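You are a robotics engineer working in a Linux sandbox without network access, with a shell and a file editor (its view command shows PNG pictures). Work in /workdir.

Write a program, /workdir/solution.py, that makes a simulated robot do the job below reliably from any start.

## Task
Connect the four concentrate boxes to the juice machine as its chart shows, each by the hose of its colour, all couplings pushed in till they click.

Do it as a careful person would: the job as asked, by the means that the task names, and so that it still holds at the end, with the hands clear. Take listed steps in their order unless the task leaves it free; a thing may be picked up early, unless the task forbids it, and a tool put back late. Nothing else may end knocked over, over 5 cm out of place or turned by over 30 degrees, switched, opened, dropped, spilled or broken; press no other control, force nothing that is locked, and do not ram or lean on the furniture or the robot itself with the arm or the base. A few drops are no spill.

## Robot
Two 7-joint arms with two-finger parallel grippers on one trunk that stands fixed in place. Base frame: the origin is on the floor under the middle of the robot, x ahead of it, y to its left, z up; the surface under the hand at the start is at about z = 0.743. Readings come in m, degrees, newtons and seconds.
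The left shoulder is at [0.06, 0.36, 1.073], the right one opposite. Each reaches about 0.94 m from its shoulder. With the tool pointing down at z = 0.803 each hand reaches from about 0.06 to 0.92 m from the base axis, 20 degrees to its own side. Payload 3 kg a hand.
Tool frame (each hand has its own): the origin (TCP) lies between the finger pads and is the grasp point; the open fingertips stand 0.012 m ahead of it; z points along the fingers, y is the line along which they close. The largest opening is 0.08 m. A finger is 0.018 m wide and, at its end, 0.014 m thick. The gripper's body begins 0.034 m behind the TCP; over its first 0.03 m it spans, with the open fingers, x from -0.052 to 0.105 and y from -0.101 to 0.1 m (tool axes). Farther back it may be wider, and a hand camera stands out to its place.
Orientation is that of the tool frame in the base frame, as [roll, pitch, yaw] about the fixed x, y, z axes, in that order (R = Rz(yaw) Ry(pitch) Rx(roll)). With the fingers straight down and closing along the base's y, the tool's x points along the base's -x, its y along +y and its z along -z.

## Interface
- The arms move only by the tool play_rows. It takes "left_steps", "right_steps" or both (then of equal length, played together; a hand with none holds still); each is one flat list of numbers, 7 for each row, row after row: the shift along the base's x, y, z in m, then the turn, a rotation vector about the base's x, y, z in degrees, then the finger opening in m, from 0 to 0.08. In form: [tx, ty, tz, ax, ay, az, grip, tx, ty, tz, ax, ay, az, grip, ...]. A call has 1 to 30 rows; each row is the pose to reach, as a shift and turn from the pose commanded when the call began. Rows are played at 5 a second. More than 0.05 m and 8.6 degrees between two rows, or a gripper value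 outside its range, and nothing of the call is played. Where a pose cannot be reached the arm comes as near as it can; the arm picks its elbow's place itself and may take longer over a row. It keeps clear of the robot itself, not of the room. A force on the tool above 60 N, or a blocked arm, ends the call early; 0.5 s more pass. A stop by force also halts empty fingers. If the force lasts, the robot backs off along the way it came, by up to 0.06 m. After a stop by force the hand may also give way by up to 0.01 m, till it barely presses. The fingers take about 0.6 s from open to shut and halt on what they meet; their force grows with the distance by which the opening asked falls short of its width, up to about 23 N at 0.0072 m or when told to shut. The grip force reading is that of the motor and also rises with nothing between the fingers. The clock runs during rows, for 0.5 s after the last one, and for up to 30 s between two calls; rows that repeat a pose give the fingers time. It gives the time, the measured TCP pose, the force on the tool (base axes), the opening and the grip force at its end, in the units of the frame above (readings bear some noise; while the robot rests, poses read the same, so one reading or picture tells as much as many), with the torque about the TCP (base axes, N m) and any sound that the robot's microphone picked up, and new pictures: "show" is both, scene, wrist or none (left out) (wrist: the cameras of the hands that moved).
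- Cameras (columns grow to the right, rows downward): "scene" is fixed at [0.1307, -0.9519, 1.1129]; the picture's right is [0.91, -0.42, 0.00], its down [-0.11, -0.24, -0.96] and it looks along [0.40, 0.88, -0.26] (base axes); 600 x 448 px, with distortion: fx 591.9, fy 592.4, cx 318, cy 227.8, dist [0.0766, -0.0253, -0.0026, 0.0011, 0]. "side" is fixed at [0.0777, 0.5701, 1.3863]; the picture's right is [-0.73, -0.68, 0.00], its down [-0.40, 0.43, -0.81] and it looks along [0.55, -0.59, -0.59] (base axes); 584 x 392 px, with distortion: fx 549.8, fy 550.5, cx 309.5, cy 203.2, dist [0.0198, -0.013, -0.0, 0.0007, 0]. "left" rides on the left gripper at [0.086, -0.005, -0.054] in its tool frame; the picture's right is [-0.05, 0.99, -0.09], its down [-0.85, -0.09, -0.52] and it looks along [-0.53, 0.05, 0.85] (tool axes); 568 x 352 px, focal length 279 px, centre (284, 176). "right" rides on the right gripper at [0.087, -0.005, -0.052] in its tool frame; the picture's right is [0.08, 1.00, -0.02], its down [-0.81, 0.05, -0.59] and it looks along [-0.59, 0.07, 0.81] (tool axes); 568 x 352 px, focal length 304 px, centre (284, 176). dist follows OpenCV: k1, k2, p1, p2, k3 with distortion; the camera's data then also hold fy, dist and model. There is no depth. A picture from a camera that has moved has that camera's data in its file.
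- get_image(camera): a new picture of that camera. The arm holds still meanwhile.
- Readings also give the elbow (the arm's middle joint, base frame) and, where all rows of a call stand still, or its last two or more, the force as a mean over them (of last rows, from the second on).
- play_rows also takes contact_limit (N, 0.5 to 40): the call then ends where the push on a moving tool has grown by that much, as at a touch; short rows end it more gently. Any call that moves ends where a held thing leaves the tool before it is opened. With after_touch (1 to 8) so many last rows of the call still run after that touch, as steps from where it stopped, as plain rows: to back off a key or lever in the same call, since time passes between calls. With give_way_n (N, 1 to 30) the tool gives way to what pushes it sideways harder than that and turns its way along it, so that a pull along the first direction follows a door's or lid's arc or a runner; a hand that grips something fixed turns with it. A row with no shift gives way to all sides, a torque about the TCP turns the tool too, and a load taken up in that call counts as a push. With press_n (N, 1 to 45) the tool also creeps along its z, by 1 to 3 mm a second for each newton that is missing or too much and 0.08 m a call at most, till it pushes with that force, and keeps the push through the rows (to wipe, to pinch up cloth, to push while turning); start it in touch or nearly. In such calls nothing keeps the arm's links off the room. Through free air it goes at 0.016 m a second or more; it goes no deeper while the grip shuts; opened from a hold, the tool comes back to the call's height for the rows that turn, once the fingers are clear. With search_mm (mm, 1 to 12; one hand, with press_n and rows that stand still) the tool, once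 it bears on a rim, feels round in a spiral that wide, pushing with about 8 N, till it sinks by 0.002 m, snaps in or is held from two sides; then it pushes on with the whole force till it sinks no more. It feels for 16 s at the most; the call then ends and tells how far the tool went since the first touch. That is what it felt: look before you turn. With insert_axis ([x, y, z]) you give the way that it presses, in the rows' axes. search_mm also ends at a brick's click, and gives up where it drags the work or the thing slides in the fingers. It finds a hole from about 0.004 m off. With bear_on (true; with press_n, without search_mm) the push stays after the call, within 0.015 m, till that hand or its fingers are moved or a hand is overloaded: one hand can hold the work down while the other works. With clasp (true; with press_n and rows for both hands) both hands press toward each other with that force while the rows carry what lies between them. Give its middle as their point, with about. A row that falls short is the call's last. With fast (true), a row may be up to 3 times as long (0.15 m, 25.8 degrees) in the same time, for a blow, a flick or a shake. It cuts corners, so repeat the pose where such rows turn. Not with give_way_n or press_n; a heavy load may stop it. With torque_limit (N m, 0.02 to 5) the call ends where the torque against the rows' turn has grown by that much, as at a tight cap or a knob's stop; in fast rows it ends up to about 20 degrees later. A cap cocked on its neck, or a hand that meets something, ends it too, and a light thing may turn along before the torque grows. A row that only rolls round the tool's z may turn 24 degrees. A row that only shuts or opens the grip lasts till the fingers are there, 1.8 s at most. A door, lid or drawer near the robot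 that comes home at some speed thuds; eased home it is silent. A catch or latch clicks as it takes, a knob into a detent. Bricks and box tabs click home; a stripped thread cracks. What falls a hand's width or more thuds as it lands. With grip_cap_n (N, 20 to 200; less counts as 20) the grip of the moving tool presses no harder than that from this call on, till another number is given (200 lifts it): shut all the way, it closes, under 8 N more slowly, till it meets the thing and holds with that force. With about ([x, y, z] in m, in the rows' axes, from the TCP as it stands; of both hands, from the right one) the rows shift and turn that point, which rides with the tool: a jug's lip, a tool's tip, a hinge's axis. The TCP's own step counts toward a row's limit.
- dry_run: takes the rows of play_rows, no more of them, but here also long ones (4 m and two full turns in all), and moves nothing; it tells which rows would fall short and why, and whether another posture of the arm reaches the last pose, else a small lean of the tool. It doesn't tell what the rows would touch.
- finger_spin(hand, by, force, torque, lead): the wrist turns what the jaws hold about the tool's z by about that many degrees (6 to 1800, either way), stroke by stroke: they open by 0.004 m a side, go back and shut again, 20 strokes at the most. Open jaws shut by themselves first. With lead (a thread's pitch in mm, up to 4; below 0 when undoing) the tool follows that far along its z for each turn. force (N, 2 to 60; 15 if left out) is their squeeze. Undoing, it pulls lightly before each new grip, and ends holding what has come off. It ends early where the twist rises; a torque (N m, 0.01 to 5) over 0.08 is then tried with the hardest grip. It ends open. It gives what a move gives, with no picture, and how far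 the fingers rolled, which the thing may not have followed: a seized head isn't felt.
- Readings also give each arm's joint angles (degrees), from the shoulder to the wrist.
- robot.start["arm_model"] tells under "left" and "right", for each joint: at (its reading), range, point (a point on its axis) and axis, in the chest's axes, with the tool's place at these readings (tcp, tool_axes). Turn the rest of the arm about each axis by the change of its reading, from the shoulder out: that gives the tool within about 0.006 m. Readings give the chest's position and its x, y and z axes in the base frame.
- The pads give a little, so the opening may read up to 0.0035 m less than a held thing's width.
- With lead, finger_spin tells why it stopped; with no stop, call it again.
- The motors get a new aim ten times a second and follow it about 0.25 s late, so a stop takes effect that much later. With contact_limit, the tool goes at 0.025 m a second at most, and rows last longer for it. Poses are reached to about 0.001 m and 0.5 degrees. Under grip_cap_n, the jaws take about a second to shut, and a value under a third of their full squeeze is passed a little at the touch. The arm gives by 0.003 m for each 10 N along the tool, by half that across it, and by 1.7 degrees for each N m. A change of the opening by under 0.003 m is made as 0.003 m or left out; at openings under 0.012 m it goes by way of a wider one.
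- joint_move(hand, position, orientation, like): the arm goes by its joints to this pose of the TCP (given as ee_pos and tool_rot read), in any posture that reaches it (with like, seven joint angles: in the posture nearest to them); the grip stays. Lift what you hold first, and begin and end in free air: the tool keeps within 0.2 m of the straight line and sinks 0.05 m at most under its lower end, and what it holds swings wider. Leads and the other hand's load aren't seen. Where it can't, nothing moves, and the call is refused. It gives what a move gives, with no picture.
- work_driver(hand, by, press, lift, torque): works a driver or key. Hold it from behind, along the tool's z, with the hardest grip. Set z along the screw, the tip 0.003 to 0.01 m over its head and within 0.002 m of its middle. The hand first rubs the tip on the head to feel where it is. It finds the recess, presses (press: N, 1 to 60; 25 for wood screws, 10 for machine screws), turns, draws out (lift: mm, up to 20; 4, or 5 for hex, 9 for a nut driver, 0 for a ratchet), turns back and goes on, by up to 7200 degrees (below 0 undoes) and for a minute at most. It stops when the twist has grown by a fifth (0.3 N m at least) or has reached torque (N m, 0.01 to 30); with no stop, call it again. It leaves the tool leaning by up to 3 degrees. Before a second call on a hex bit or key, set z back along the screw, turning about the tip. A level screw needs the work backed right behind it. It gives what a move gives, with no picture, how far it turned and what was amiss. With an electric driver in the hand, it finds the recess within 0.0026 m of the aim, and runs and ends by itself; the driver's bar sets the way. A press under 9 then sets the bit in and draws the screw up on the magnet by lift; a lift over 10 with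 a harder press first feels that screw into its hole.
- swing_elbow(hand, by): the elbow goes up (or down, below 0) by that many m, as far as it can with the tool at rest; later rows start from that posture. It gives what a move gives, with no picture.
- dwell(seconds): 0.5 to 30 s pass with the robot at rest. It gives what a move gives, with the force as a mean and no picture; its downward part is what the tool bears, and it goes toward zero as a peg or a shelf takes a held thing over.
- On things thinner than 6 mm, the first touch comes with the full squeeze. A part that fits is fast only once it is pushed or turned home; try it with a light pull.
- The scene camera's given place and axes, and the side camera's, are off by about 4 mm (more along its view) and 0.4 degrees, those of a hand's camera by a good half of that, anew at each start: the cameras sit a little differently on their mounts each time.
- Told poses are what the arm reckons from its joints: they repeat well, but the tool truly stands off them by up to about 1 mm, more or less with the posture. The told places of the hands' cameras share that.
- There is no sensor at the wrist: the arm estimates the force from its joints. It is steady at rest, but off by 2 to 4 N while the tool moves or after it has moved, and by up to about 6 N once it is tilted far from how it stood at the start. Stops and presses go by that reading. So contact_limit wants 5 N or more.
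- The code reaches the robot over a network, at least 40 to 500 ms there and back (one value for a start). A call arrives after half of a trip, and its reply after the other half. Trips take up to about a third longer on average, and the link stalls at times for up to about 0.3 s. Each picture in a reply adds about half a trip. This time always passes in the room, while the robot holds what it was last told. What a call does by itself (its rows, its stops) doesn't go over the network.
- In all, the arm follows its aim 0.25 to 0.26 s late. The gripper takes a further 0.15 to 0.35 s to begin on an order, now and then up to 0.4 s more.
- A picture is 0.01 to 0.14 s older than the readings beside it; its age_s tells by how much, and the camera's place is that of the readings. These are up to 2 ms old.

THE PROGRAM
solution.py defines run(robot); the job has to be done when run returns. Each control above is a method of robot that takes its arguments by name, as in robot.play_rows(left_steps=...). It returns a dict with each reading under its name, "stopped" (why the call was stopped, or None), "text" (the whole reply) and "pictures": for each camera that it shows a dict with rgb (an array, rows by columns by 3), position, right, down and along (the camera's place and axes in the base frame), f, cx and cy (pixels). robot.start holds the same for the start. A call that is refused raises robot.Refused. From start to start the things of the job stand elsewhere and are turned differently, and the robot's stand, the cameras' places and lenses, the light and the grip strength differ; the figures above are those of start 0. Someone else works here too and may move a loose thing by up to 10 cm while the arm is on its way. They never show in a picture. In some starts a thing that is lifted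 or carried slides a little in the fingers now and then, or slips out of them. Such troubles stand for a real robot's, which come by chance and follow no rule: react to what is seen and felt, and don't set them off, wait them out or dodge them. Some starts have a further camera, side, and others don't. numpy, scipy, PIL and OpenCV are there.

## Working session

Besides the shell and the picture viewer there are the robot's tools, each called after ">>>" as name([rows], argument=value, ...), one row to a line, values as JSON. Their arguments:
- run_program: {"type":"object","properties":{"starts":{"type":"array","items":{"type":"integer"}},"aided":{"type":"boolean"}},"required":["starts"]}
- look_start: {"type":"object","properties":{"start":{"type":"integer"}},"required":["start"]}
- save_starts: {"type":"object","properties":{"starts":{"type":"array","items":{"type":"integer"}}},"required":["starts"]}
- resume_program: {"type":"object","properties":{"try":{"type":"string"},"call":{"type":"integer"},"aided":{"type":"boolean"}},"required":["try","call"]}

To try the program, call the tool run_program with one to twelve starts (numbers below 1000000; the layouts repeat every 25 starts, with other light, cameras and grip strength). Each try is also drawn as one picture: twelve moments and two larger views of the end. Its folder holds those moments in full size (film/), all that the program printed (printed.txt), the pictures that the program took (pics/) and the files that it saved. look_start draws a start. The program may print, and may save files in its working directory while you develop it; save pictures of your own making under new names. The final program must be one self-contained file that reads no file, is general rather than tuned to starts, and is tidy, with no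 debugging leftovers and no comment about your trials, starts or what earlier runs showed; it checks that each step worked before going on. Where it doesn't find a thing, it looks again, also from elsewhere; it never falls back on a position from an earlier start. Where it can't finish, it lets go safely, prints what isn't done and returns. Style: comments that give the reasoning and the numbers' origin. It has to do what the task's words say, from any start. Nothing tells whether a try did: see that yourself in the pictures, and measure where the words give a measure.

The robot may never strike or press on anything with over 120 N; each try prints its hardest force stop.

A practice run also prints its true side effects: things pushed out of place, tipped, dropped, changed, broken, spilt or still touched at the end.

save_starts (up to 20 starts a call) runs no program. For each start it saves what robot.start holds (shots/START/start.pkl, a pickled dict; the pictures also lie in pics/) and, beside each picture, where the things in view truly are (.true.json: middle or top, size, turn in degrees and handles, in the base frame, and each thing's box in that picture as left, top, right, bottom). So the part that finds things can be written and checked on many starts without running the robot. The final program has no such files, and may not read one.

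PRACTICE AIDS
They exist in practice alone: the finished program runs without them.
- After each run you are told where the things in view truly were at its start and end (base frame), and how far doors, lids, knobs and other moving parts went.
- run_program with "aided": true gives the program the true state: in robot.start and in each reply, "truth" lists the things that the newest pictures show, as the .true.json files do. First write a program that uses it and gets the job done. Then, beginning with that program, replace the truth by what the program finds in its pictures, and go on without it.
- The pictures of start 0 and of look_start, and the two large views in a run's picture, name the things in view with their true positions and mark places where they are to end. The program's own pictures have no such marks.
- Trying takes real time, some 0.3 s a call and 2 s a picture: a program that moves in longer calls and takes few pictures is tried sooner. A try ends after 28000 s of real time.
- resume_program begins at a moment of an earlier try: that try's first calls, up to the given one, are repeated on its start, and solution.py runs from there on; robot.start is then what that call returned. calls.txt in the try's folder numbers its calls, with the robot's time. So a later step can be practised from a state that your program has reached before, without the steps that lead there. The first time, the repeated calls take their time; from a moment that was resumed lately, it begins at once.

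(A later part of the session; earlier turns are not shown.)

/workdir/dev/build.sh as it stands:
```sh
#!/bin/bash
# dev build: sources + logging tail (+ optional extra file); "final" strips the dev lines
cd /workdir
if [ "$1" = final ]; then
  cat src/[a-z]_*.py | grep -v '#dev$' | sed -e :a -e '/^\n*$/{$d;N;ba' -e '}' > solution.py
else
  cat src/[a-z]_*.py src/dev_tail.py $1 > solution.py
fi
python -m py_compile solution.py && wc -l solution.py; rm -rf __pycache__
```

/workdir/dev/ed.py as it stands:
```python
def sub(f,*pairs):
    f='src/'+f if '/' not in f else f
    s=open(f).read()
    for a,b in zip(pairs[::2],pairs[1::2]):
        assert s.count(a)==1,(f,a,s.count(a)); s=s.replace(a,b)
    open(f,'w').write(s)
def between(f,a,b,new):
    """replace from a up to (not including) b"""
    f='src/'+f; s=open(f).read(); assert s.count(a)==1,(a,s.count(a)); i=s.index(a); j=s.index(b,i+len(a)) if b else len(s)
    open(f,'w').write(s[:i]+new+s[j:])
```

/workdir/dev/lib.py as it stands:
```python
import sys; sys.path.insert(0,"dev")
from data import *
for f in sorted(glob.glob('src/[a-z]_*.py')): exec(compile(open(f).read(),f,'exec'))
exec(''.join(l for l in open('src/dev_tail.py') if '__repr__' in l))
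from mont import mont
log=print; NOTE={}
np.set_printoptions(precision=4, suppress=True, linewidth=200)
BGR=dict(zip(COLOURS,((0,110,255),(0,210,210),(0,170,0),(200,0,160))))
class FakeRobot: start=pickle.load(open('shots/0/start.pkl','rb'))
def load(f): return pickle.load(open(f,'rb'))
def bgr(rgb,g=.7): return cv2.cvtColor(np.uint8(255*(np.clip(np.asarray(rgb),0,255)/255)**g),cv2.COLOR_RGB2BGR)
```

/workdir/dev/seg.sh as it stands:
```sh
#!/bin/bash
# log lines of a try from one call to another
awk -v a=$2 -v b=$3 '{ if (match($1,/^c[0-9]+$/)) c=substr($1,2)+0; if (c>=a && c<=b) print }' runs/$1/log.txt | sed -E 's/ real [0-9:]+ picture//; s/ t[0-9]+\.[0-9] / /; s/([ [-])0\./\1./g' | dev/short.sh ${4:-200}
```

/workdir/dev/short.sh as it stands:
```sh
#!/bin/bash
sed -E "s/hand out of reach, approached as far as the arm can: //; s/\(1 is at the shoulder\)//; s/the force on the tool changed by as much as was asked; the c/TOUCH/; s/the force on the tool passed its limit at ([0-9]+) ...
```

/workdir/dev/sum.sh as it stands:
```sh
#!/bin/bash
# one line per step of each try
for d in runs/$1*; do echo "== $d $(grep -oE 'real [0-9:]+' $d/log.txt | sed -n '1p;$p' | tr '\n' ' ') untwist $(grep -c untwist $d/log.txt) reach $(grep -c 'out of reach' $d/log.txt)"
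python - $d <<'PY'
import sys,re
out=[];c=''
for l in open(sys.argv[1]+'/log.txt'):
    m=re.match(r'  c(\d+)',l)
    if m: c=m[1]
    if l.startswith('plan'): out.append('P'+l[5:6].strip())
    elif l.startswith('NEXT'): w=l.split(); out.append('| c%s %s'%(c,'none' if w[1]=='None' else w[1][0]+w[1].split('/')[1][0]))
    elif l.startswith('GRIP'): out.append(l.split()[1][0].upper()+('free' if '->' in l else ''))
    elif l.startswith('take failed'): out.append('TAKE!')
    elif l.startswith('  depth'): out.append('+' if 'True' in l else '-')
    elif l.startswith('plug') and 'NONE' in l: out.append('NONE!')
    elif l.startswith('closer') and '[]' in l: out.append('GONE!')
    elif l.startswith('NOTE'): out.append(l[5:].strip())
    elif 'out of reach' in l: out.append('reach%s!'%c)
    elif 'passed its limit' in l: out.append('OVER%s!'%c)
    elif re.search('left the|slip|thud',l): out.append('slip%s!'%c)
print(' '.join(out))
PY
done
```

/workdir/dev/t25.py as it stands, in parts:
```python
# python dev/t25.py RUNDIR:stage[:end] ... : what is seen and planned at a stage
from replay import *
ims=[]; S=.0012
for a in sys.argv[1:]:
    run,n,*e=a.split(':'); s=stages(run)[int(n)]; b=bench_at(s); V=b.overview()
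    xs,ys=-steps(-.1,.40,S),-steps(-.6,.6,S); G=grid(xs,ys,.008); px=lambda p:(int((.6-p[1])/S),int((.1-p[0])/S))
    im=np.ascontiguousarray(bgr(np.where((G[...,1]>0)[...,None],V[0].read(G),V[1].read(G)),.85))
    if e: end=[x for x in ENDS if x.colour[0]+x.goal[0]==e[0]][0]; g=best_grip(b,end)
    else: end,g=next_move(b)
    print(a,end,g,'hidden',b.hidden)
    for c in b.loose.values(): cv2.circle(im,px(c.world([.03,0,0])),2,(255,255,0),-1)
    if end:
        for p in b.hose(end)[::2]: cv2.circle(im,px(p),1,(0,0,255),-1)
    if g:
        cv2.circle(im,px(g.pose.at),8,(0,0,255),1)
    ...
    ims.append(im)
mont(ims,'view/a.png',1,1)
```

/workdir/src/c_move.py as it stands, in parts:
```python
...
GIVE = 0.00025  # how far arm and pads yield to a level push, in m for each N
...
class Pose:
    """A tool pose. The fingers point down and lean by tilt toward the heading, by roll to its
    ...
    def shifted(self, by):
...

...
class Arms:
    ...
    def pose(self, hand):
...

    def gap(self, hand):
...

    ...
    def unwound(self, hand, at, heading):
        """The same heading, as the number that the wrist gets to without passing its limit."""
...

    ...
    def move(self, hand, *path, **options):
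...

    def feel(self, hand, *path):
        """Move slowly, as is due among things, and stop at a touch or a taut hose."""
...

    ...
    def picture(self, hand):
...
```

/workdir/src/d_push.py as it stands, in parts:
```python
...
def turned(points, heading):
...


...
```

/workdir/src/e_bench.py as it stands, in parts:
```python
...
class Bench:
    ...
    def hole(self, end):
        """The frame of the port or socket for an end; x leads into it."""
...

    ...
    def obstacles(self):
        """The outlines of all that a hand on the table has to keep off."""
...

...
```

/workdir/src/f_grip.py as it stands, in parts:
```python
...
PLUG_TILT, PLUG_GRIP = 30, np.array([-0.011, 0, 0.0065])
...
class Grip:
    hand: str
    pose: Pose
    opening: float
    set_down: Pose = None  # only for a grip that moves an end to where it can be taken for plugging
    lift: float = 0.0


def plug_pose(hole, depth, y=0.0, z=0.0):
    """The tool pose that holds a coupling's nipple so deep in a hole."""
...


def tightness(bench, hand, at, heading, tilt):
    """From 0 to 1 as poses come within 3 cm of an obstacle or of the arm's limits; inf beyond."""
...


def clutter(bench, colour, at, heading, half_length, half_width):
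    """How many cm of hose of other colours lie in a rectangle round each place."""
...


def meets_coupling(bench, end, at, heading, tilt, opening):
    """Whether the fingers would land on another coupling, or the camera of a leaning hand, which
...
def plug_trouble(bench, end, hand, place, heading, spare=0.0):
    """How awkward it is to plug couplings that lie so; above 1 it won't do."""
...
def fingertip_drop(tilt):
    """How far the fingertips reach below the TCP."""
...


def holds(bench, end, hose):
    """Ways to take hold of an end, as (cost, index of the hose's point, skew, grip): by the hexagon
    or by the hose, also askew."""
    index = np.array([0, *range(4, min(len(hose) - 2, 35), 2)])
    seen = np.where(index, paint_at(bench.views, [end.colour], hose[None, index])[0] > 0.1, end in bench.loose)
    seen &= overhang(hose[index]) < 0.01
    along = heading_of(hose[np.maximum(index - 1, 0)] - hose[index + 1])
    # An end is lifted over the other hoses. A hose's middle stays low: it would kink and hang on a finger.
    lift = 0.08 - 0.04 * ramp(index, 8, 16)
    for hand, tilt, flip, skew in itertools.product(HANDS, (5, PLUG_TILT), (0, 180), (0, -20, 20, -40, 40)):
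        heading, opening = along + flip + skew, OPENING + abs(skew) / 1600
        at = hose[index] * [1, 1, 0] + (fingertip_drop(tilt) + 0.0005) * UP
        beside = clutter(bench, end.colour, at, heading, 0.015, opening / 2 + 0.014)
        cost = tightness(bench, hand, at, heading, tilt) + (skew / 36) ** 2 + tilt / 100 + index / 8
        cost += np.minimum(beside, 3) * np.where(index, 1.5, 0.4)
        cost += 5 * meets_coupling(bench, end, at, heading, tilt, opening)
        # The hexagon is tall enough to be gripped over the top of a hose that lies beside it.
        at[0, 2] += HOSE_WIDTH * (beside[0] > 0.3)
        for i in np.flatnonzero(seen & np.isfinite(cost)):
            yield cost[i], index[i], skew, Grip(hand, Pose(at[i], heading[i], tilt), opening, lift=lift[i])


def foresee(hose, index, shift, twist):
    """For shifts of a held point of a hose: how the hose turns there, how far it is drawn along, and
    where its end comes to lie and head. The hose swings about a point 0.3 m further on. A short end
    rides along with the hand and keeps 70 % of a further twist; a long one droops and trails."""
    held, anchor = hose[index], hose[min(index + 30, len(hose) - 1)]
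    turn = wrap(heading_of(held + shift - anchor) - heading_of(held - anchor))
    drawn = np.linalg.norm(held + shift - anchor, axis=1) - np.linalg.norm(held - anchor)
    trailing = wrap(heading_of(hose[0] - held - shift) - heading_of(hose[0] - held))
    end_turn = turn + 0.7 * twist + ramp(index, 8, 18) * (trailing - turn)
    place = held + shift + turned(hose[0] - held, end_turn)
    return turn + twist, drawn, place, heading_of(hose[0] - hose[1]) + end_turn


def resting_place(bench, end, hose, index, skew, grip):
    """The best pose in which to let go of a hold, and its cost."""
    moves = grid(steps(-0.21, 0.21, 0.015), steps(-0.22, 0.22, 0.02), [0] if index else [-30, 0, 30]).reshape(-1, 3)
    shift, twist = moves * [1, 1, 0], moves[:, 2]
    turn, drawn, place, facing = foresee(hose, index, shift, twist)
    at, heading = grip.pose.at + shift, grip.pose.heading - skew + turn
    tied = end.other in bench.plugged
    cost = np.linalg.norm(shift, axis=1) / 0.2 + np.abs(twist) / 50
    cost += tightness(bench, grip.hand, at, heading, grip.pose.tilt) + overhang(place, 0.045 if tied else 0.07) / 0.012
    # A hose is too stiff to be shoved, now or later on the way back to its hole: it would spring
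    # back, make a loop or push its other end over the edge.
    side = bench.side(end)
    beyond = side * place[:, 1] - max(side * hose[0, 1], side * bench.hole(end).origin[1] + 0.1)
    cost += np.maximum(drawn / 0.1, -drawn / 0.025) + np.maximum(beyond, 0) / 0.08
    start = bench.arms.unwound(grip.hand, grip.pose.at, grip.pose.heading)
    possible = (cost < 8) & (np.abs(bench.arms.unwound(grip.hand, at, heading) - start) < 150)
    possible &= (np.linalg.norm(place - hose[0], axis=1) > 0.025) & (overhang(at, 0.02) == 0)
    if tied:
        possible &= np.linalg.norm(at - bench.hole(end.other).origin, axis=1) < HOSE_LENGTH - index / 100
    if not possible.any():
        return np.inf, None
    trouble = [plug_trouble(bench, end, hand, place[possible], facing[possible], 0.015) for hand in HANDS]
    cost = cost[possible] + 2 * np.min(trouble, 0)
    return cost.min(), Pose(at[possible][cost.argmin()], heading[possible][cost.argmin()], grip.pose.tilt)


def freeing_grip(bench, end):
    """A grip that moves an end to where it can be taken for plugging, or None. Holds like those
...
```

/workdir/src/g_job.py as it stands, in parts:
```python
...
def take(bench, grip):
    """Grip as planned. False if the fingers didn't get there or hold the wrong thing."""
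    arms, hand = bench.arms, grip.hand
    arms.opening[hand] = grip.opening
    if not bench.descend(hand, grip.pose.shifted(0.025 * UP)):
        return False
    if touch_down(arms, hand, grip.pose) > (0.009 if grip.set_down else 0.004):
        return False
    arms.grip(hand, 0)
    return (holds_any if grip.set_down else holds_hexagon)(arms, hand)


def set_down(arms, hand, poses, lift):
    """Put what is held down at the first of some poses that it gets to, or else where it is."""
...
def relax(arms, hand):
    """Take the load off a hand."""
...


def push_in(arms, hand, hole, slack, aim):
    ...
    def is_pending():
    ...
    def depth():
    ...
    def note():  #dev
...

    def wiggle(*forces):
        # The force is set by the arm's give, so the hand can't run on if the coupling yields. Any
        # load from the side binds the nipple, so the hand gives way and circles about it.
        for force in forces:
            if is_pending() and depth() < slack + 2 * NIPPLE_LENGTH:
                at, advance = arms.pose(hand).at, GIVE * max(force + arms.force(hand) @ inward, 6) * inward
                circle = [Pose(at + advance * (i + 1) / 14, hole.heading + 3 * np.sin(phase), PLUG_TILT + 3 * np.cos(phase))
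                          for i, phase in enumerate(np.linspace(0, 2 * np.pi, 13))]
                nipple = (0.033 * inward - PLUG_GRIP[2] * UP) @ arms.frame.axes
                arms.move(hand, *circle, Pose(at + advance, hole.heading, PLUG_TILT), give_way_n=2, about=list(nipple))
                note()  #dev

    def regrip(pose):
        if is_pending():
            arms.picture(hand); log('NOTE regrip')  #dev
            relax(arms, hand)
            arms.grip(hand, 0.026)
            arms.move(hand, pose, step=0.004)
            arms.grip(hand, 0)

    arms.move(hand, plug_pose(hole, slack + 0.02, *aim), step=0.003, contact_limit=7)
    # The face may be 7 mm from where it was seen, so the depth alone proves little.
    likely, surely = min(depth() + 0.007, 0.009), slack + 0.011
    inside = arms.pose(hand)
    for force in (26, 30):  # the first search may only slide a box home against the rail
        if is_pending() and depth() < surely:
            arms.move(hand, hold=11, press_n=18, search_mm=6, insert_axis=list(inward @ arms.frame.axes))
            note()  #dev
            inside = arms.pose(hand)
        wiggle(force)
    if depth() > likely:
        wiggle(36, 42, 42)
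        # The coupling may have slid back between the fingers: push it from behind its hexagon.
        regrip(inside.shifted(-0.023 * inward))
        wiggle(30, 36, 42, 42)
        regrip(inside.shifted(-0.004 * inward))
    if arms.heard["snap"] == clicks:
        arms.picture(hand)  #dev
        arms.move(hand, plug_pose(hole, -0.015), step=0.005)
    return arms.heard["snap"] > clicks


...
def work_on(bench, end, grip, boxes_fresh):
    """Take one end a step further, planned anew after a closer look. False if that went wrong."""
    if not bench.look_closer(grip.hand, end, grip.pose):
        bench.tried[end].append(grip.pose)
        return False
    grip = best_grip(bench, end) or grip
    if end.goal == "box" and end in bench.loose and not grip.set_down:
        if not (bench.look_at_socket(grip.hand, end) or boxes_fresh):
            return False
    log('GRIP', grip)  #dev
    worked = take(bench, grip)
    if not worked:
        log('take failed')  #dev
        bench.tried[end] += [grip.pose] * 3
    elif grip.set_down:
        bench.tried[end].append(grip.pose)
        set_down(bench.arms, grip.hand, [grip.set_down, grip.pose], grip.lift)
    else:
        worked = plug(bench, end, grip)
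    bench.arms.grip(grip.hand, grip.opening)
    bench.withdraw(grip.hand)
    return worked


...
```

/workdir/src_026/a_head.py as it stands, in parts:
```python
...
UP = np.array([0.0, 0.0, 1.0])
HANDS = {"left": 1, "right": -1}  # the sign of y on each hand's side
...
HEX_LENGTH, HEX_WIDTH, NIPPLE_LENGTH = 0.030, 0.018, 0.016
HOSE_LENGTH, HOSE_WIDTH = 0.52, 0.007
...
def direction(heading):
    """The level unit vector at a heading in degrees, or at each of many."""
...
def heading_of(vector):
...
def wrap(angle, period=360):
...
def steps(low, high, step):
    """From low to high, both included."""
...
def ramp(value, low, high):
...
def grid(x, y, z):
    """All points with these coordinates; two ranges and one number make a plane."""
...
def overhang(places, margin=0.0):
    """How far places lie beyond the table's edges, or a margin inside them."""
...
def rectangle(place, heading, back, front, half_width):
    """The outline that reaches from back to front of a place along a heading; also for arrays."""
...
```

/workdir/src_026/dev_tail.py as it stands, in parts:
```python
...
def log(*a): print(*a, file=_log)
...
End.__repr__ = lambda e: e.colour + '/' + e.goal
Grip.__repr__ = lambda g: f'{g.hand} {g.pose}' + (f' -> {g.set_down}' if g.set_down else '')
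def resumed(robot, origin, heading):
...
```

>>> resume_program(try="034_start507", call=77, aided=true)

```text
start 507: the program ran to its end; ended at 362 s after 24 calls; force stops 1, the hardest at 84 N; side effects: ju grape b is still touched; picture: runs/035_start507/film.png
truly, at the start (base frame, m): orange hose middle [0.606, 0.101, 0.749]; orange coupling middle [0.514, 0.359, 0.75], turned -140.0 degrees; orange coupling middle [0.676, -0.168, 0.75], turned -62.0 degrees; green hose middle [0.442, 0.011, 0.745]; green coupling middle [0.396, 0.293, 0.75], turned 91.0 degrees; green coupling middle [0.488, -0.271, 0.75], turned 173.0 degrees; purple hose middle [0.632, -0.028, 0.745]; purple coupling middle [0.565, 0.25, 0.75], turned 6.0 degrees; purple coupling middle [0.698, -0.306, 0.75], turned -119.0 degrees; yellow hose middle [0.549, -0.083, 0.745]; yellow coupling middle [0.479, 0.184, 0.75], turned -167.0 degrees; yellow coupling middle [0.524, -0.363, 0.75], turned 158.0 degrees; apple concentrate box middle [0.713, 0.198, 0.835], turned -75.0 degrees; pineapple concentrate box middle [0.795, -0.415, 0.835], turned -77.0 degrees; grape concentrate box middle [0.83, -0.254, 0.835], turned -90.0 degrees; orange concentrate box middle [0.751, 0.382, 0.835], turned -91.0 degrees
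truly, at the end (base frame, m): orange hose middle [0.584, 0.123, 0.753]; orange coupling middle [0.524, 0.403, 0.75], turned 6.0 degrees; orange coupling middle [0.663, -0.153, 0.75], turned -161.0 degrees; green hose middle [0.442, 0.011, 0.745]; green coupling middle [0.396, 0.293, 0.75], turned 91.0 degrees; green coupling middle [0.488, -0.271, 0.75], turned 173.0 degrees; purple hose middle [0.616, -0.051, 0.754]; purple coupling middle [0.565, 0.228, 0.75], turned -170.0 degrees; purple coupling middle [0.743, -0.26, 0.791], turned 42.0 degrees; yellow hose middle [0.549, -0.083, 0.745]; yellow coupling middle [0.479, 0.184, 0.75], turned -167.0 degrees; yellow coupling middle [0.524, -0.363, 0.75], turned 158.0 degrees; grape concentrate box middle [0.835, -0.255, 0.835], turned -86.0 degrees; pineapple concentrate box middle [0.851, -0.411, 0.835], turned -84.0 degrees
26 3 (-0.035 -0.218 0.0567 h-6 t29) [-17.    1.1   4.2] [-0.11  0.17  0.1 ] {'snap': 0, 'pop': 0}
34 3 (-0.030 -0.221 0.0564 h-6 t29) [-17.   -0.7   2.7] [-0.29  0.25 -0.11] {'snap': 1, 'pop': 0}
out {'snap': 1, 'pop': 0} 0.0171 None
search (-0.029 -0.220 0.0571 h-5 t29) sank
26 0 (-0.029 -0.220 0.0568 h-6 t29) [-20.2   0.8   5.6] [-0.15  0.26 -0.04] {'snap': 1, 'pop': 0}
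34 0 (-0.029 -0.221 0.0567 h-5 t29) [-29.9   0.7   7. ] [-0.13  0.23  0.18] {'snap': 1, 'pop': 0}
42 0 (-0.029 -0.221 0.0565 h-5 t29) [-36.    0.4   8.9] [-0.12  0.35  0.19] {'snap': 1, 'pop': 0}
42 0 (-0.029 -0.221 0.0564 h-5 t29) [-42.1  -0.   10.4] [-0.2   0.39  0.23] {'snap': 1, 'pop': 0}
42 0 (-0.029 -0.222 0.0564 h-5 t29) [-42.   -0.   10.3] [-0.2   0.37  0.24] {'snap': 1, 'pop': 0}
out {'snap': 1, 'pop': 0} 0.0171 None
search (-0.030 -0.220 0.0567 h-5 t29) sank
26 1.5 (-0.030 -0.220 0.0563 h-6 t29) [-20.1  -0.5   6.1] [0.01 0.26 0.11] {'snap': 1, 'pop': 0}
34 1.5 (-0.029 -0.221 0.0562 h-6 t29) [-29.3  -0.8   7.9] [-0.16  0.16  0.1 ] {'snap': 1, 'pop': 0}
42 1.5 (-0.029 -0.222 0.0562 h-5 t29) [-35.6  -2.4   9.7] [-0.33  0.25  0.09] {'snap': 1, 'pop': 0}
42 1.5 (-0.028 -0.223 0.0560 h-6 t29) [-41.2  -1.8  10. ] [-0.21  0.15  0.17] {'snap': 1, 'pop': 0}
42 1.5 (-0.028 -0.224 0.0557 h-5 t29) [-1.   0.3  2.3] [-0.1   0.19  0.08] {'snap': 1, 'pop': 0}
out {'snap': 1, 'pop': 0} 0.0174 None
search (-0.031 -0.225 0.0541 h-4 t29) None
```

```bash
cd /workdir; cat > dev/x0.py <<'E'
def run(robot):
    b = resumed(robot, ORIGIN, HEADING); arms = b.arms; hand = min(HANDS, key=arms.gap); arms.opening[hand] = 0
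    h = arms.pose(hand).heading; inward = direction(h)
    for force in (26, 29, 32, 35, 38, 41, 41):
        at, advance = arms.pose(hand).at, GIVE * (force * inward + arms.force(hand))
        circle = [Pose(at + advance * min(1, (i + 1) / 5), h + 3 * np.sin(phase), PLUG_TILT + 3 * np.cos(phase)) for i, phase in enumerate(np.linspace(0, 2 * np.pi, 13))]
        nipple = (0.033 * inward - PLUG_GRIP[2] * UP) @ arms.frame.axes
        arms.move(hand, *circle, Pose(at + advance, h, PLUG_TILT), about=list(nipple))
        print(force, arms.pose(hand), arms.force(hand).round(1), arms.heard['snap'])
        if arms.heard['snap']: break
ORIGIN,HEADING=[0,0,0],0
E
dev/build.sh dev/x0.py; for r in 514 503 401; do grep -h search_mm runs/034_start$r/log.txt | head -6 | awk '{printf "%s%s ", $1, (/sank/?"S":"f")}'; echo; done; for r in 406 608; do dev/sum.sh 034_start$r | sed 's/ -//g'| cut -c1-700; done; python dev/top.py 034_start406 0 11 3
```

```text
1524 solution.py
c108f c156S c158S c188S c190S c238S 
c113S c115f c152S c195S c197f c222S 
c86f c88f c115S c169S c236S c238f 
== runs/034_start406 real 17:32:08 real 18:13:42  untwist 5 reach 0
Po Pp Po Py Pg Py | c96 pb R regrip | c127 pm Rfree slip138! | c142 pm Rfree | c156 pm Lfree | c170 pm L + | c194 ob Lfree | c209 ob Lfree | c224 ob Lfree | c239 ob Lfree | c254 ob Lfree | c270 ob L + | c296 om L + | c322 none | c328 none | c334 yb Lfree TAKE! | c348 none | c354 none
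== runs/034_start608 real 17:32:40 real 18:13:14  untwist 3 reach 0
Po Py Pg Py Pp Pp Pp | c85 pb R + | c111 pm Rfree | c125 pm Lfree | c139 pm R NONE! | c165 pm L + | c189 ob L + | c216 om Lfree | c230 om L regrip regrip NONE! | c275 om R regrip regrip NONE! | c319 om R regrip + | c352 yb R + | c378 ym Rfree | c392 ym R regrip + | c425 gb Lfree | c439 gm Rfree slip450! | c453 none | c459 none | c465 none | c471 none
```

>>> resume_program(try="034_start514", call=108)

```text
start 514: the program ran to its end; ended at 437 s after 4 calls; force stops 0; side effects: ju grape box is still touched; ju grape b is still touched; picture: runs/036_start514/film.png
truly, at the start (base frame, m): orange hose middle [0.573, -0.003, 0.74]; orange coupling middle [0.517, 0.278, 0.742], turned 150.0 degrees; orange coupling middle [0.605, -0.288, 0.743], turned -93.0 degrees; green hose middle [0.426, -0.214, 0.74]; green coupling middle [0.399, 0.07, 0.742], turned 11.0 degrees; green coupling middle [0.498, -0.488, 0.742], turned -164.0 degrees; purple hose middle [0.599, -0.185, 0.738]; purple coupling middle [0.628, 0.097, 0.742], turned 150.0 degrees; purple coupling middle [0.61, -0.465, 0.742], turned -175.0 degrees; yellow hose middle [0.418, -0.028, 0.74]; yellow coupling middle [0.445, 0.253, 0.742], turned -8.0 degrees; yellow coupling middle [0.478, -0.298, 0.742], turned -155.0 degrees; apple concentrate box middle [0.722, 0.143, 0.828], turned -76.0 degrees; grape concentrate box middle [0.721, -0.323, 0.828], turned -108.0 degrees; orange concentrate box middle [0.703, 0.389, 0.828], turned -64.0 degrees; pineapple concentrate box middle [0.717, -0.486, 0.828], turned -120.0 degrees
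truly, at the end (base frame, m): orange hose middle [0.566, -0.004, 0.74]; orange coupling middle [0.518, 0.278, 0.742], turned -171.0 degrees; orange coupling middle [0.604, -0.288, 0.742], turned -170.0 degrees; green hose middle [0.426, -0.214, 0.74]; green coupling middle [0.399, 0.07, 0.742], turned 11.0 degrees; green coupling middle [0.498, -0.488, 0.742], turned -161.0 degrees; purple hose middle [0.581, -0.16, 0.746]; purple coupling middle [0.64, 0.102, 0.742], turned 171.0 degrees; purple coupling middle [0.665, -0.335, 0.783], turned -161.0 degrees; yellow hose middle [0.418, -0.028, 0.74]; yellow coupling middle [0.445, 0.253, 0.742], turned -8.0 degrees; yellow coupling middle [0.478, -0.298, 0.742], turned -155.0 degrees; grape concentrate box middle [0.758, -0.337, 0.828], turned -91.0 degrees; pineapple concentrate box middle [0.753, -0.499, 0.828], turned -93.0 degrees
26 (0.650 -0.338 0.7899 h1 t30) [-12.5   5.9   1.9] 0
29 (0.653 -0.336 0.7901 h1 t29) [-18.8   6.4  -0.4] 0
32 (0.655 -0.334 0.7895 h1 t30) [-21.9   6.7   2.6] 0
35 (0.656 -0.334 0.7894 h1 t30) [-32.7   4.5  -2.6] 1
```

View /workdir/view/a.png

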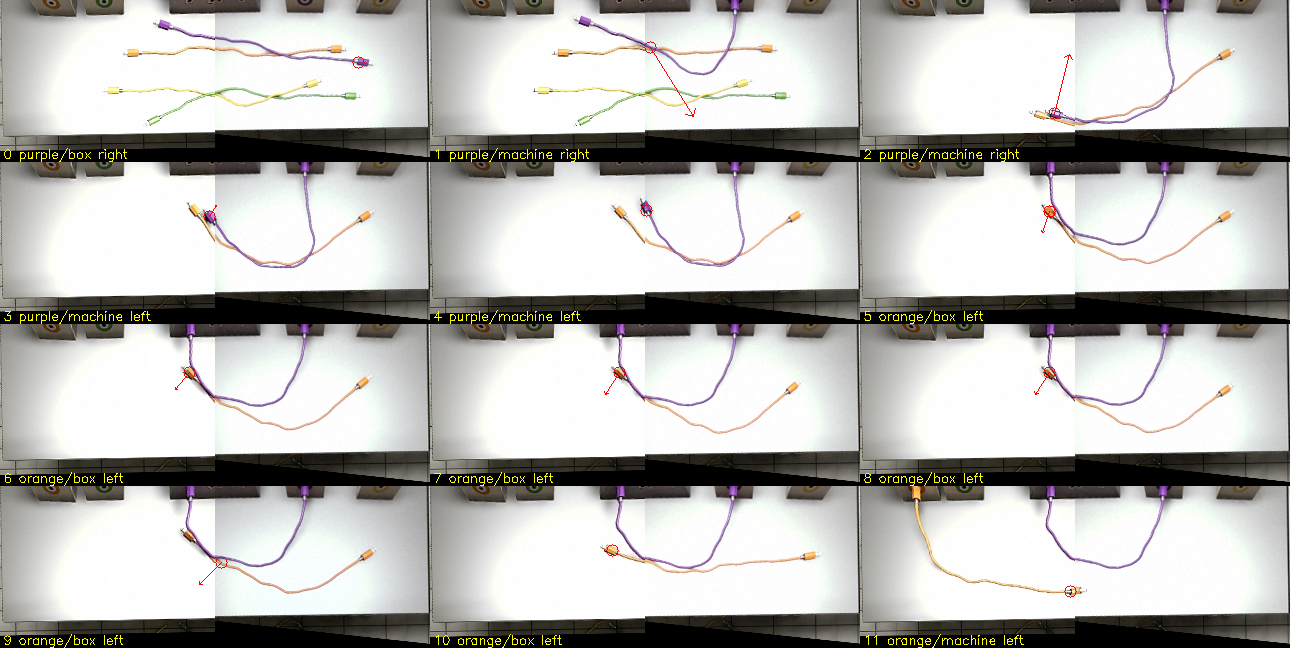

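```bash
cd /workdir; grep GRIP runs/034_start608/log.txt | tail -2; dev/seg.sh 034_start608 444 450 150; python dev/top.py 034_start608 0 15 4
```

```text
GRIP left (-0.168 -0.109 0.0132 h-76 t5) -> (-0.303 0.051 0.0132 h-53 t5)
GRIP right (-0.157 -0.260 0.0224 h77 t30) -> (-0.217 -0.280 0.0224 h94 t30)
 c444 r [-.1567 -.26 .0228] 78 30 0 F [1.2,1.4,-1.4] g .034 J 3 67 28 -133 {cl7} 
 c445 r [-.1567 -.2601 .0226] 78 30 0 F [1.2,1.4,-1.4] g .0178 J 3 67 28 -133 ['IN -6 -12']
 c446 r [-.2141 -.3091 .1019] 95 0 -0 F [3.0,.7,-1.0] g .0178 J -22 12 24 -97 {cl11} ['IN -6 -12']
 c447 r [-.2175 -.2801 .0477] 95 30 -0 F [1.1,-1.1,-.8] g .0178 J -1 58 36 -142 {cl11} ['IN -6 -12']
 c448 r [-.2169 -.2805 .0243] 95 30 0 F [.7,.2,-1.6] g .0178 J -2 61 36 -145 {cl7} ['IN -6 -11']
 c449 r [-.2168 -.2806 .0244] 95 30 0 F [.5,.7,-1.8] g .0337 J -2 61 36 -145 
 c450 r [-.2142 -.3102 .3103] 95 -0 -0 F [-.3,.3,-.7] g .0337 J -28 -7 56 -82 {cl11} ['heard: thud,thud']
```

View /workdir/view/a.png

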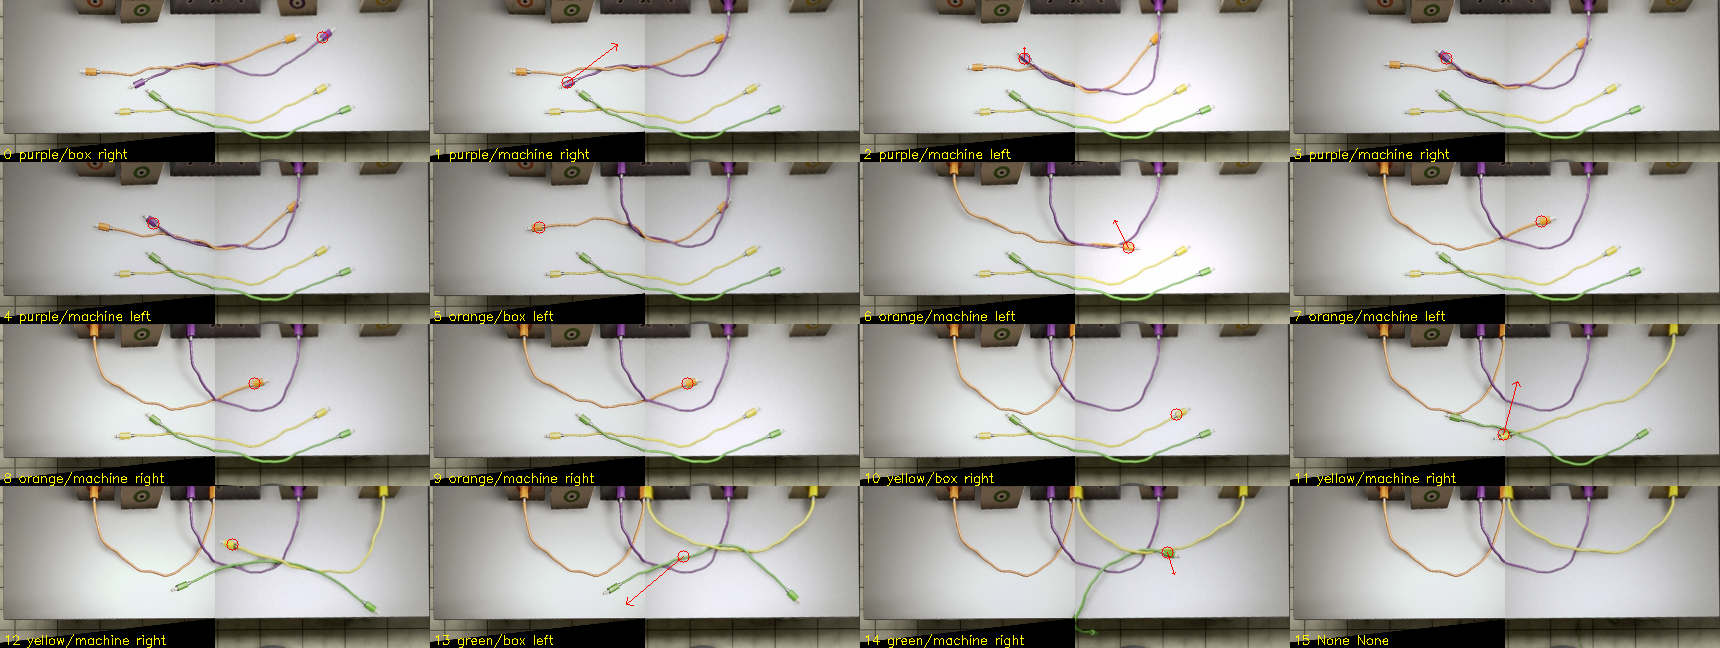

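```bash
cd /workdir; grep 'couplings green' runs/034_start608/log.txt | sed -n 12,15p; python dev/t25.py 034_start608:13; grep -h '^couplings' runs/0{26,34}_*/log.txt | python -c "
import sys,re,collections
c=collections.Counter()
for l in sys.stdin:
    s=[float(x) for x in re.findall(r\"'(\d\.\d\d) \",l)]
    for x in s: c[int(x*20)/20]+=1
print(sorted(c.items()))"; cat dev/t24.py
```

```text
couplings green ['0.94 -0.232 0.138 75', '0.87 -0.276 -0.386 -60', '0.52 -0.260 0.044 90']
couplings green ['0.89 -0.306 -0.436 -120', '0.78 -0.248 0.092 105', '0.56 -0.188 -0.168 -105']
couplings green ['0.95 -0.276 -0.414 -135', '0.90 -0.254 0.088 120', '0.54 -0.130 -0.220 75']
couplings green ['0.90 -0.158 -0.264 -105', '0.55 -0.152 -0.200 90', '0.52 -0.170 -0.150 -75']
  hold 0.05 + 6.36 at 0 skew 0 of 52
  hold 2.80 + 3.44 at 22 skew 0 of 52
  hold 2.89 + 2.85 at 14 skew -20 of 52
034_start608:13 green/box right (-0.196 -0.039 0.0132 h90 t5) -> (-0.271 0.101 0.0132 h120 t5) hidden {}
[(0.25, 3), (0.3, 1), (0.35, 1), (0.4, 10), (0.45, 246), (0.5, 1071), (0.55, 414), (0.6, 107), (0.65, 52), (0.7, 102), (0.75, 235), (0.8, 465), (0.85, 661), (0.9, 676), (0.95, 109)]
# what the present planner would do at each stage of old tries
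from replay import *
import time
def one(run):
    out=[]; 
    for n,s in enumerate(stages(run)):
        t=time.process_time(); b=bench_at(s); t1=time.process_time(); lib.log=lambda *a:None
        V=b.overview(); f=max([filling(V,e.colour,b.hole(e)) for e in ENDS if e not in b.clicked])
        e,g=next_move(b); t2=time.process_time()
        sh=lambda e:'--' if e is None else e.colour[0]+e.goal[0]
        out.append('%d:%s%s>%s%s%s%s%s'%(n,sh(s['end']),'f'*('->' in s['line']),sh(e),'f'*bool(g and g.set_down),' fill%.2f'%f if f>.1 else '',' hid' if b.hidden else '',' %.0fs'%(t2-t1) if t2-t1>4 else ''))
    return run[-3:]+' '+' | '.join(out)+' see %.1fs'%(t1-t)
if __name__=='__main__':
    from multiprocessing import Pool
    print('\n'.join(Pool(2).map(one,[d[5:] for d in sorted(glob.glob('runs/%s*'%sys.argv[1])) if stages(d[5:])],1)))
```

View /workdir/view/a.png

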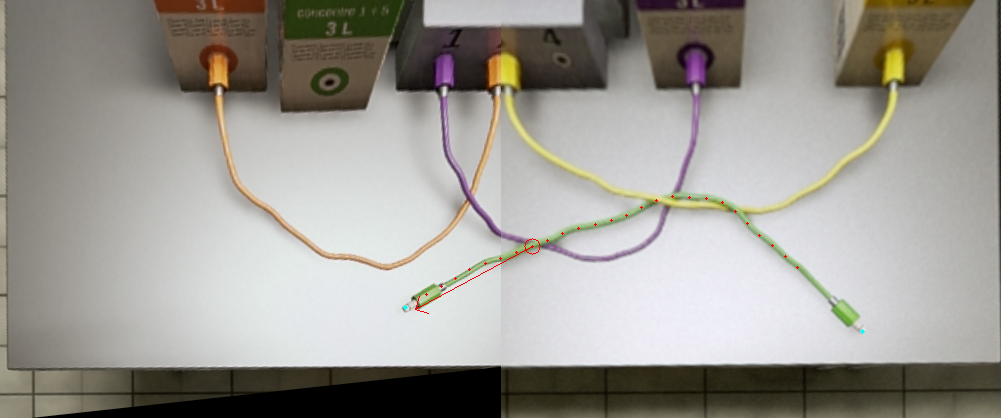

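```bash
cd /workdir; cat > /tmp/e.py <<'E'
import sys; sys.path.insert(0,'dev')
from ed import *
sub('f_grip.py',
"    # An end is lifted over the other hoses. A hose's middle stays low: it would kink and hang on a finger.\n    lift = 0.08 - 0.04 * ramp(index, 8, 16)\n",
"    lift = 0.08 + np.minimum(index, 16) / 400  # a hose that drags low sweeps the others along\n",
"    opening: float\n","    opening: float  # 0 for a rake with the shut fingertips\n")
between('f_grip.py','def foresee',None,'''def foresee(hose, index, shift, twist):
    """For shifts of a held point of a hose: how the hose turns there, how far it is drawn along, and
    where its end comes to lie and head. The hose swings about a point 0.3 m further on. A short end
    rides along with the hand and keeps 70 % of a further twist; a long one droops and follows as a
    trailer does, on a tractrix."""
    held, anchor, tail = hose[index], hose[min(index + 30, len(hose) - 1)], hose[0] - hose[index]
    turn = wrap(heading_of(held + shift - anchor) - heading_of(held - anchor))
    drawn = np.linalg.norm(held + shift - anchor, axis=1) - np.linalg.norm(held - anchor)
    aside = np.radians(wrap(heading_of(tail) - heading_of(-shift)))
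    fading = np.exp(-100 * np.linalg.norm(shift, axis=1) / max(index, 1))
    trailing = np.degrees(2 * np.arctan(np.tan(aside / 2) * fading) - aside)
    end_turn = turn + 0.7 * twist + ramp(index, 10, 22) * (trailing - turn)
    return turn + twist, drawn, held + shift + turned(tail, end_turn), heading_of(hose[0] - hose[1]) + end_turn


def resting_place(bench, end, hose, index, skew, grip):
    """The best pose in which to let go of a hold, and its cost."""
    twists = [0] if index else steps(-60, 60, 30)
    moves = grid(steps(-0.21, 0.21, 0.015), steps(-0.22, 0.22, 0.02), twists).reshape(-1, 3)
    shift, twist = moves * [1, 1, 0], moves[:, 2]
    turn, drawn, place, facing = foresee(hose, index, shift, twist)
    at, heading = grip.pose.at + shift, grip.pose.heading - skew + turn
    cost = np.linalg.norm(shift, axis=1) / 0.2 + (twist / 40) ** 2 + tightness(bench, grip.hand, at, heading, grip.pose.tilt)
    # Nothing may fall: a long end is hard to foresee, and the other end may have to be drawn up.
    tied = end.other in bench.plugged
    cost += overhang(place, (0.045 if tied else 0.07) + index / 600) / 0.012 + index * np.maximum(-shift[:, 0], 0)
    if not tied and end.other not in bench.loose and overhang(hose[-1]):
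        cost += np.maximum(HOSE_LENGTH - len(hose) / 100 - drawn, 0) / 0.02
    # A hose is too stiff to be shoved, now or later on the way back to its hole: it would spring
    # back, make a loop or push its other end over the edge.
    side = bench.side(end)
    beyond = side * place[:, 1] - max(side * hose[0, 1], side * bench.hole(end).origin[1] + 0.1)
    cost += np.maximum(drawn / 0.1, -drawn / 0.025) + np.maximum(beyond, 0) / 0.08
    start = bench.arms.unwound(grip.hand, grip.pose.at, grip.pose.heading)
    possible = np.abs(bench.arms.unwound(grip.hand, at, heading) - start) < 150
    possible &= (np.linalg.norm(place - hose[0], axis=1) > 0.025) & (overhang(at, 0.03) == 0)
    if tied:
        possible &= np.linalg.norm(at - bench.hole(end.other).origin, axis=1) < HOSE_LENGTH - index / 100
    possible &= cost < cost[possible].min(initial=np.inf) + 7
    if not possible.any():
        return np.inf, None
    trouble = [plug_trouble(bench, end, hand, place[possible], facing[possible], 0.015) for hand in HANDS]
    cost = cost[possible] + 2 * np.minimum(np.min(trouble, 0), 8)
    return cost.min(), Pose(at[possible][cost.argmin()], heading[possible][cost.argmin()], grip.pose.tilt)


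def rakes(bench, end, hose):
    """Ways to draw an end forward with the shut fingertips, as (cost, grip). Edge on, the hand gets
    behind a hose that lies too near the boxes for it to close across it."""
    distances = steps(0, 0.16, 0.01)
    places = hose[0] - np.outer(distances, direction(0))
    distance = distances[np.argmax(gap(rectangle(places, 0, 0, 0, 0), bench.obstacles()) > 0.13)]
    index = np.arange(min(len(hose) - 1, 16) if distance > 0.02 else 0)
    along, behind = heading_of(hose[index] - hose[index + 1]), np.where(index < 4, 0.024, 0.015)[:, None]
    for hand, heading, tilt in itertools.product(HANDS, (0, -15, 15, -30, 30), (12, 25)) if len(index) else ():
        at = hose[index] * [1, 1, 0] + behind * direction(heading) + (fingertip_drop(tilt) + 0.0012) * UP
        headings = np.full(len(index), heading)
        cost = 2.8 + tightness(bench, hand, at, headings, tilt) + index / 5 + tilt / 50 + abs(heading) / 60
        cost += np.minimum(clutter(bench, end.colour, at, headings, 0.012, 0.018), 3)
        cost += 5 * meets_coupling(bench, end, at, headings, tilt, 0) + (wrap(along - heading - 90, 180) / 30) ** 2
        for i in np.flatnonzero(np.isfinite(cost) & (np.abs(wrap(along, 180)) > 35)):
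            pose = Pose(at[i], heading, tilt)
            yield cost[i], Grip(hand, pose, 0, pose.shifted(-(distance + 0.01) * direction(0)))


def freeing_grip(bench, end):
    """A grip that moves an end to where it can be taken for plugging, or None. Holds like those
    tried before count as worse."""
    def doubted(options):
        return sorted(((cost + sum(2 for old in bench.tried[end] if np.linalg.norm(old.at - grip.pose.at) < 0.025),
                        *rest, grip) for cost, *rest, grip in options), key=lambda option: option[0])

    hose, kinds = bench.hose(end), set()
    (least, best), *_ = doubted(rakes(bench, end, hose)) or [(np.inf, None)]
    if best: log('  rake %.2f' % least, best)  #dev
    for cost, index, skew, grip in doubted(holds(bench, end, hose)):
        forward = direction(grip.pose.heading) @ (hose[index] - hose[index + 1]) > 0
        kind = (index // 4, grip.hand, forward)
        if kind not in kinds and cost + 0.5 < least:  # hardly any move costs less than that
            kinds.add(kind)
            more, grip.set_down = resting_place(bench, end, hose, index, skew, grip)
            if cost + more < least:
                log('  hold %.2f + %.2f at %d skew %d of %d' % (cost, more, index, skew, len(hose)))  #dev
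                best, least = grip, cost + more
    return best


''')
between('g_job.py','    def wiggle(*forces)','    def regrip','''    def wiggle(*forces):
        # The force is set by the arm's give, so the hand can't run on if the coupling yields. Any
        # load from the side binds the nipple, so the hand takes that off and circles about it.
        for force in forces:
            if is_pending() and depth() < slack + 2 * NIPPLE_LENGTH:
                at, advance = arms.pose(hand).at, GIVE * (force * inward + arms.force(hand))
                circle = [Pose(at + advance * ramp(phase, -0.5, 2), hole.heading + 3 * np.sin(phase), PLUG_TILT + 3 * np.cos(phase))
                          for phase in np.linspace(0, 2 * np.pi, 13)]
                nipple = (0.033 * inward - PLUG_GRIP[2] * UP) @ arms.frame.axes
                arms.move(hand, *circle, Pose(at + advance, hole.heading, PLUG_TILT), about=list(nipple))
                note()  #dev

''')
sub('g_job.py',
"    for force in (26, 30):  #","    for force in (26, 28):  #",
"        wiggle(36, 42, 42)\n","        wiggle(30, 32, 34, 36, 38)\n",
"        wiggle(30, 36, 42, 42)\n","        wiggle(30, 30, 33, 36, 39)\n",
"""        arms.picture(hand)  #dev
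        arms.move(hand, plug_pose(hole, -0.015), step=0.005)""","""        arms.picture(hand)  #dev
        relax(arms, hand)
        arms.move(hand, arms.pose(hand).shifted(-(depth() + 0.015) * inward), step=0.003)""",
"(0.009 if grip.set_down else 0.004)","(0.009 if grip.lift else 0.004)",
"""    arms.grip(hand, 0)
    return (holds_any if grip.set_down else holds_hexagon)(arms, hand)""","""    arms.grip(hand, 0)
    return not grip.opening or (holds_any if grip.set_down else holds_hexagon)(arms, hand)""",
"""        set_down(bench.arms, grip.hand, [grip.set_down, grip.pose], grip.lift)
""","""        if grip.lift:
            set_down(bench.arms, grip.hand, [grip.set_down, grip.pose], grip.lift)
        else:
            bench.arms.feel(grip.hand, grip.set_down)
""")
sub('dev_tail.py',"f'{g.hand} {g.pose}'","f'{g.hand} {g.pose}' + ' rake' * (not g.opening)")
sub('dev/t24.py',"'f'*bool(g and g.set_down)","('' if not (g and g.set_down) else 'R' if not g.opening else 'f%d'%round(100*np.linalg.norm((g.pose.at-b.hose(e)[0])[:2])))")
sub('dev/sum.sh',"('free' if","('rake' if 'rake' in l else 'free' if")
E
python /tmp/e.py; dev/build.sh; python dev/t25.py 034_start608:13 034_start608:14 026_start401:4 026_start503:17 | grep -v hold; python dev/t25.py 034_start406:1 026_start503:0 | grep -v hold
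```

```text
1543 solution.py
034_start608:13 green/box right (-0.254 0.088 0.0132 h120 t5) -> (-0.149 0.128 0.0132 h39 t5) hidden {}
034_start608:14 green/box left (-0.330 -0.009 0.0132 h-21 t5) -> (-0.135 0.111 0.0132 h-64 t5) hidden {}
026_start401:4 yellow/box right (-0.248 -0.248 0.0202 h75 t5) -> (-0.158 -0.348 0.0202 h121 t5) hidden {}
026_start503:17 yellow/box right (-0.306 0.217 0.0132 h-13 t5) -> (-0.111 0.017 0.0132 h47 t5) hidden {}
  rake 5.92 left (-0.047 0.083 0.0159 h0 t25) rake -> (-0.167 0.083 0.0159 h0 t25)
034_start406:1 purple/machine left (-0.047 0.083 0.0159 h0 t25) rake -> (-0.167 0.083 0.0159 h0 t25) hidden {}
  rake 5.34 right (-0.057 -0.124 0.0159 h0 t25) rake -> (-0.167 -0.124 0.0159 h0 t25)
026_start503:0 yellow/box right (-0.057 -0.124 0.0159 h0 t25) rake -> (-0.167 -0.124 0.0159 h0 t25) hidden {}
```

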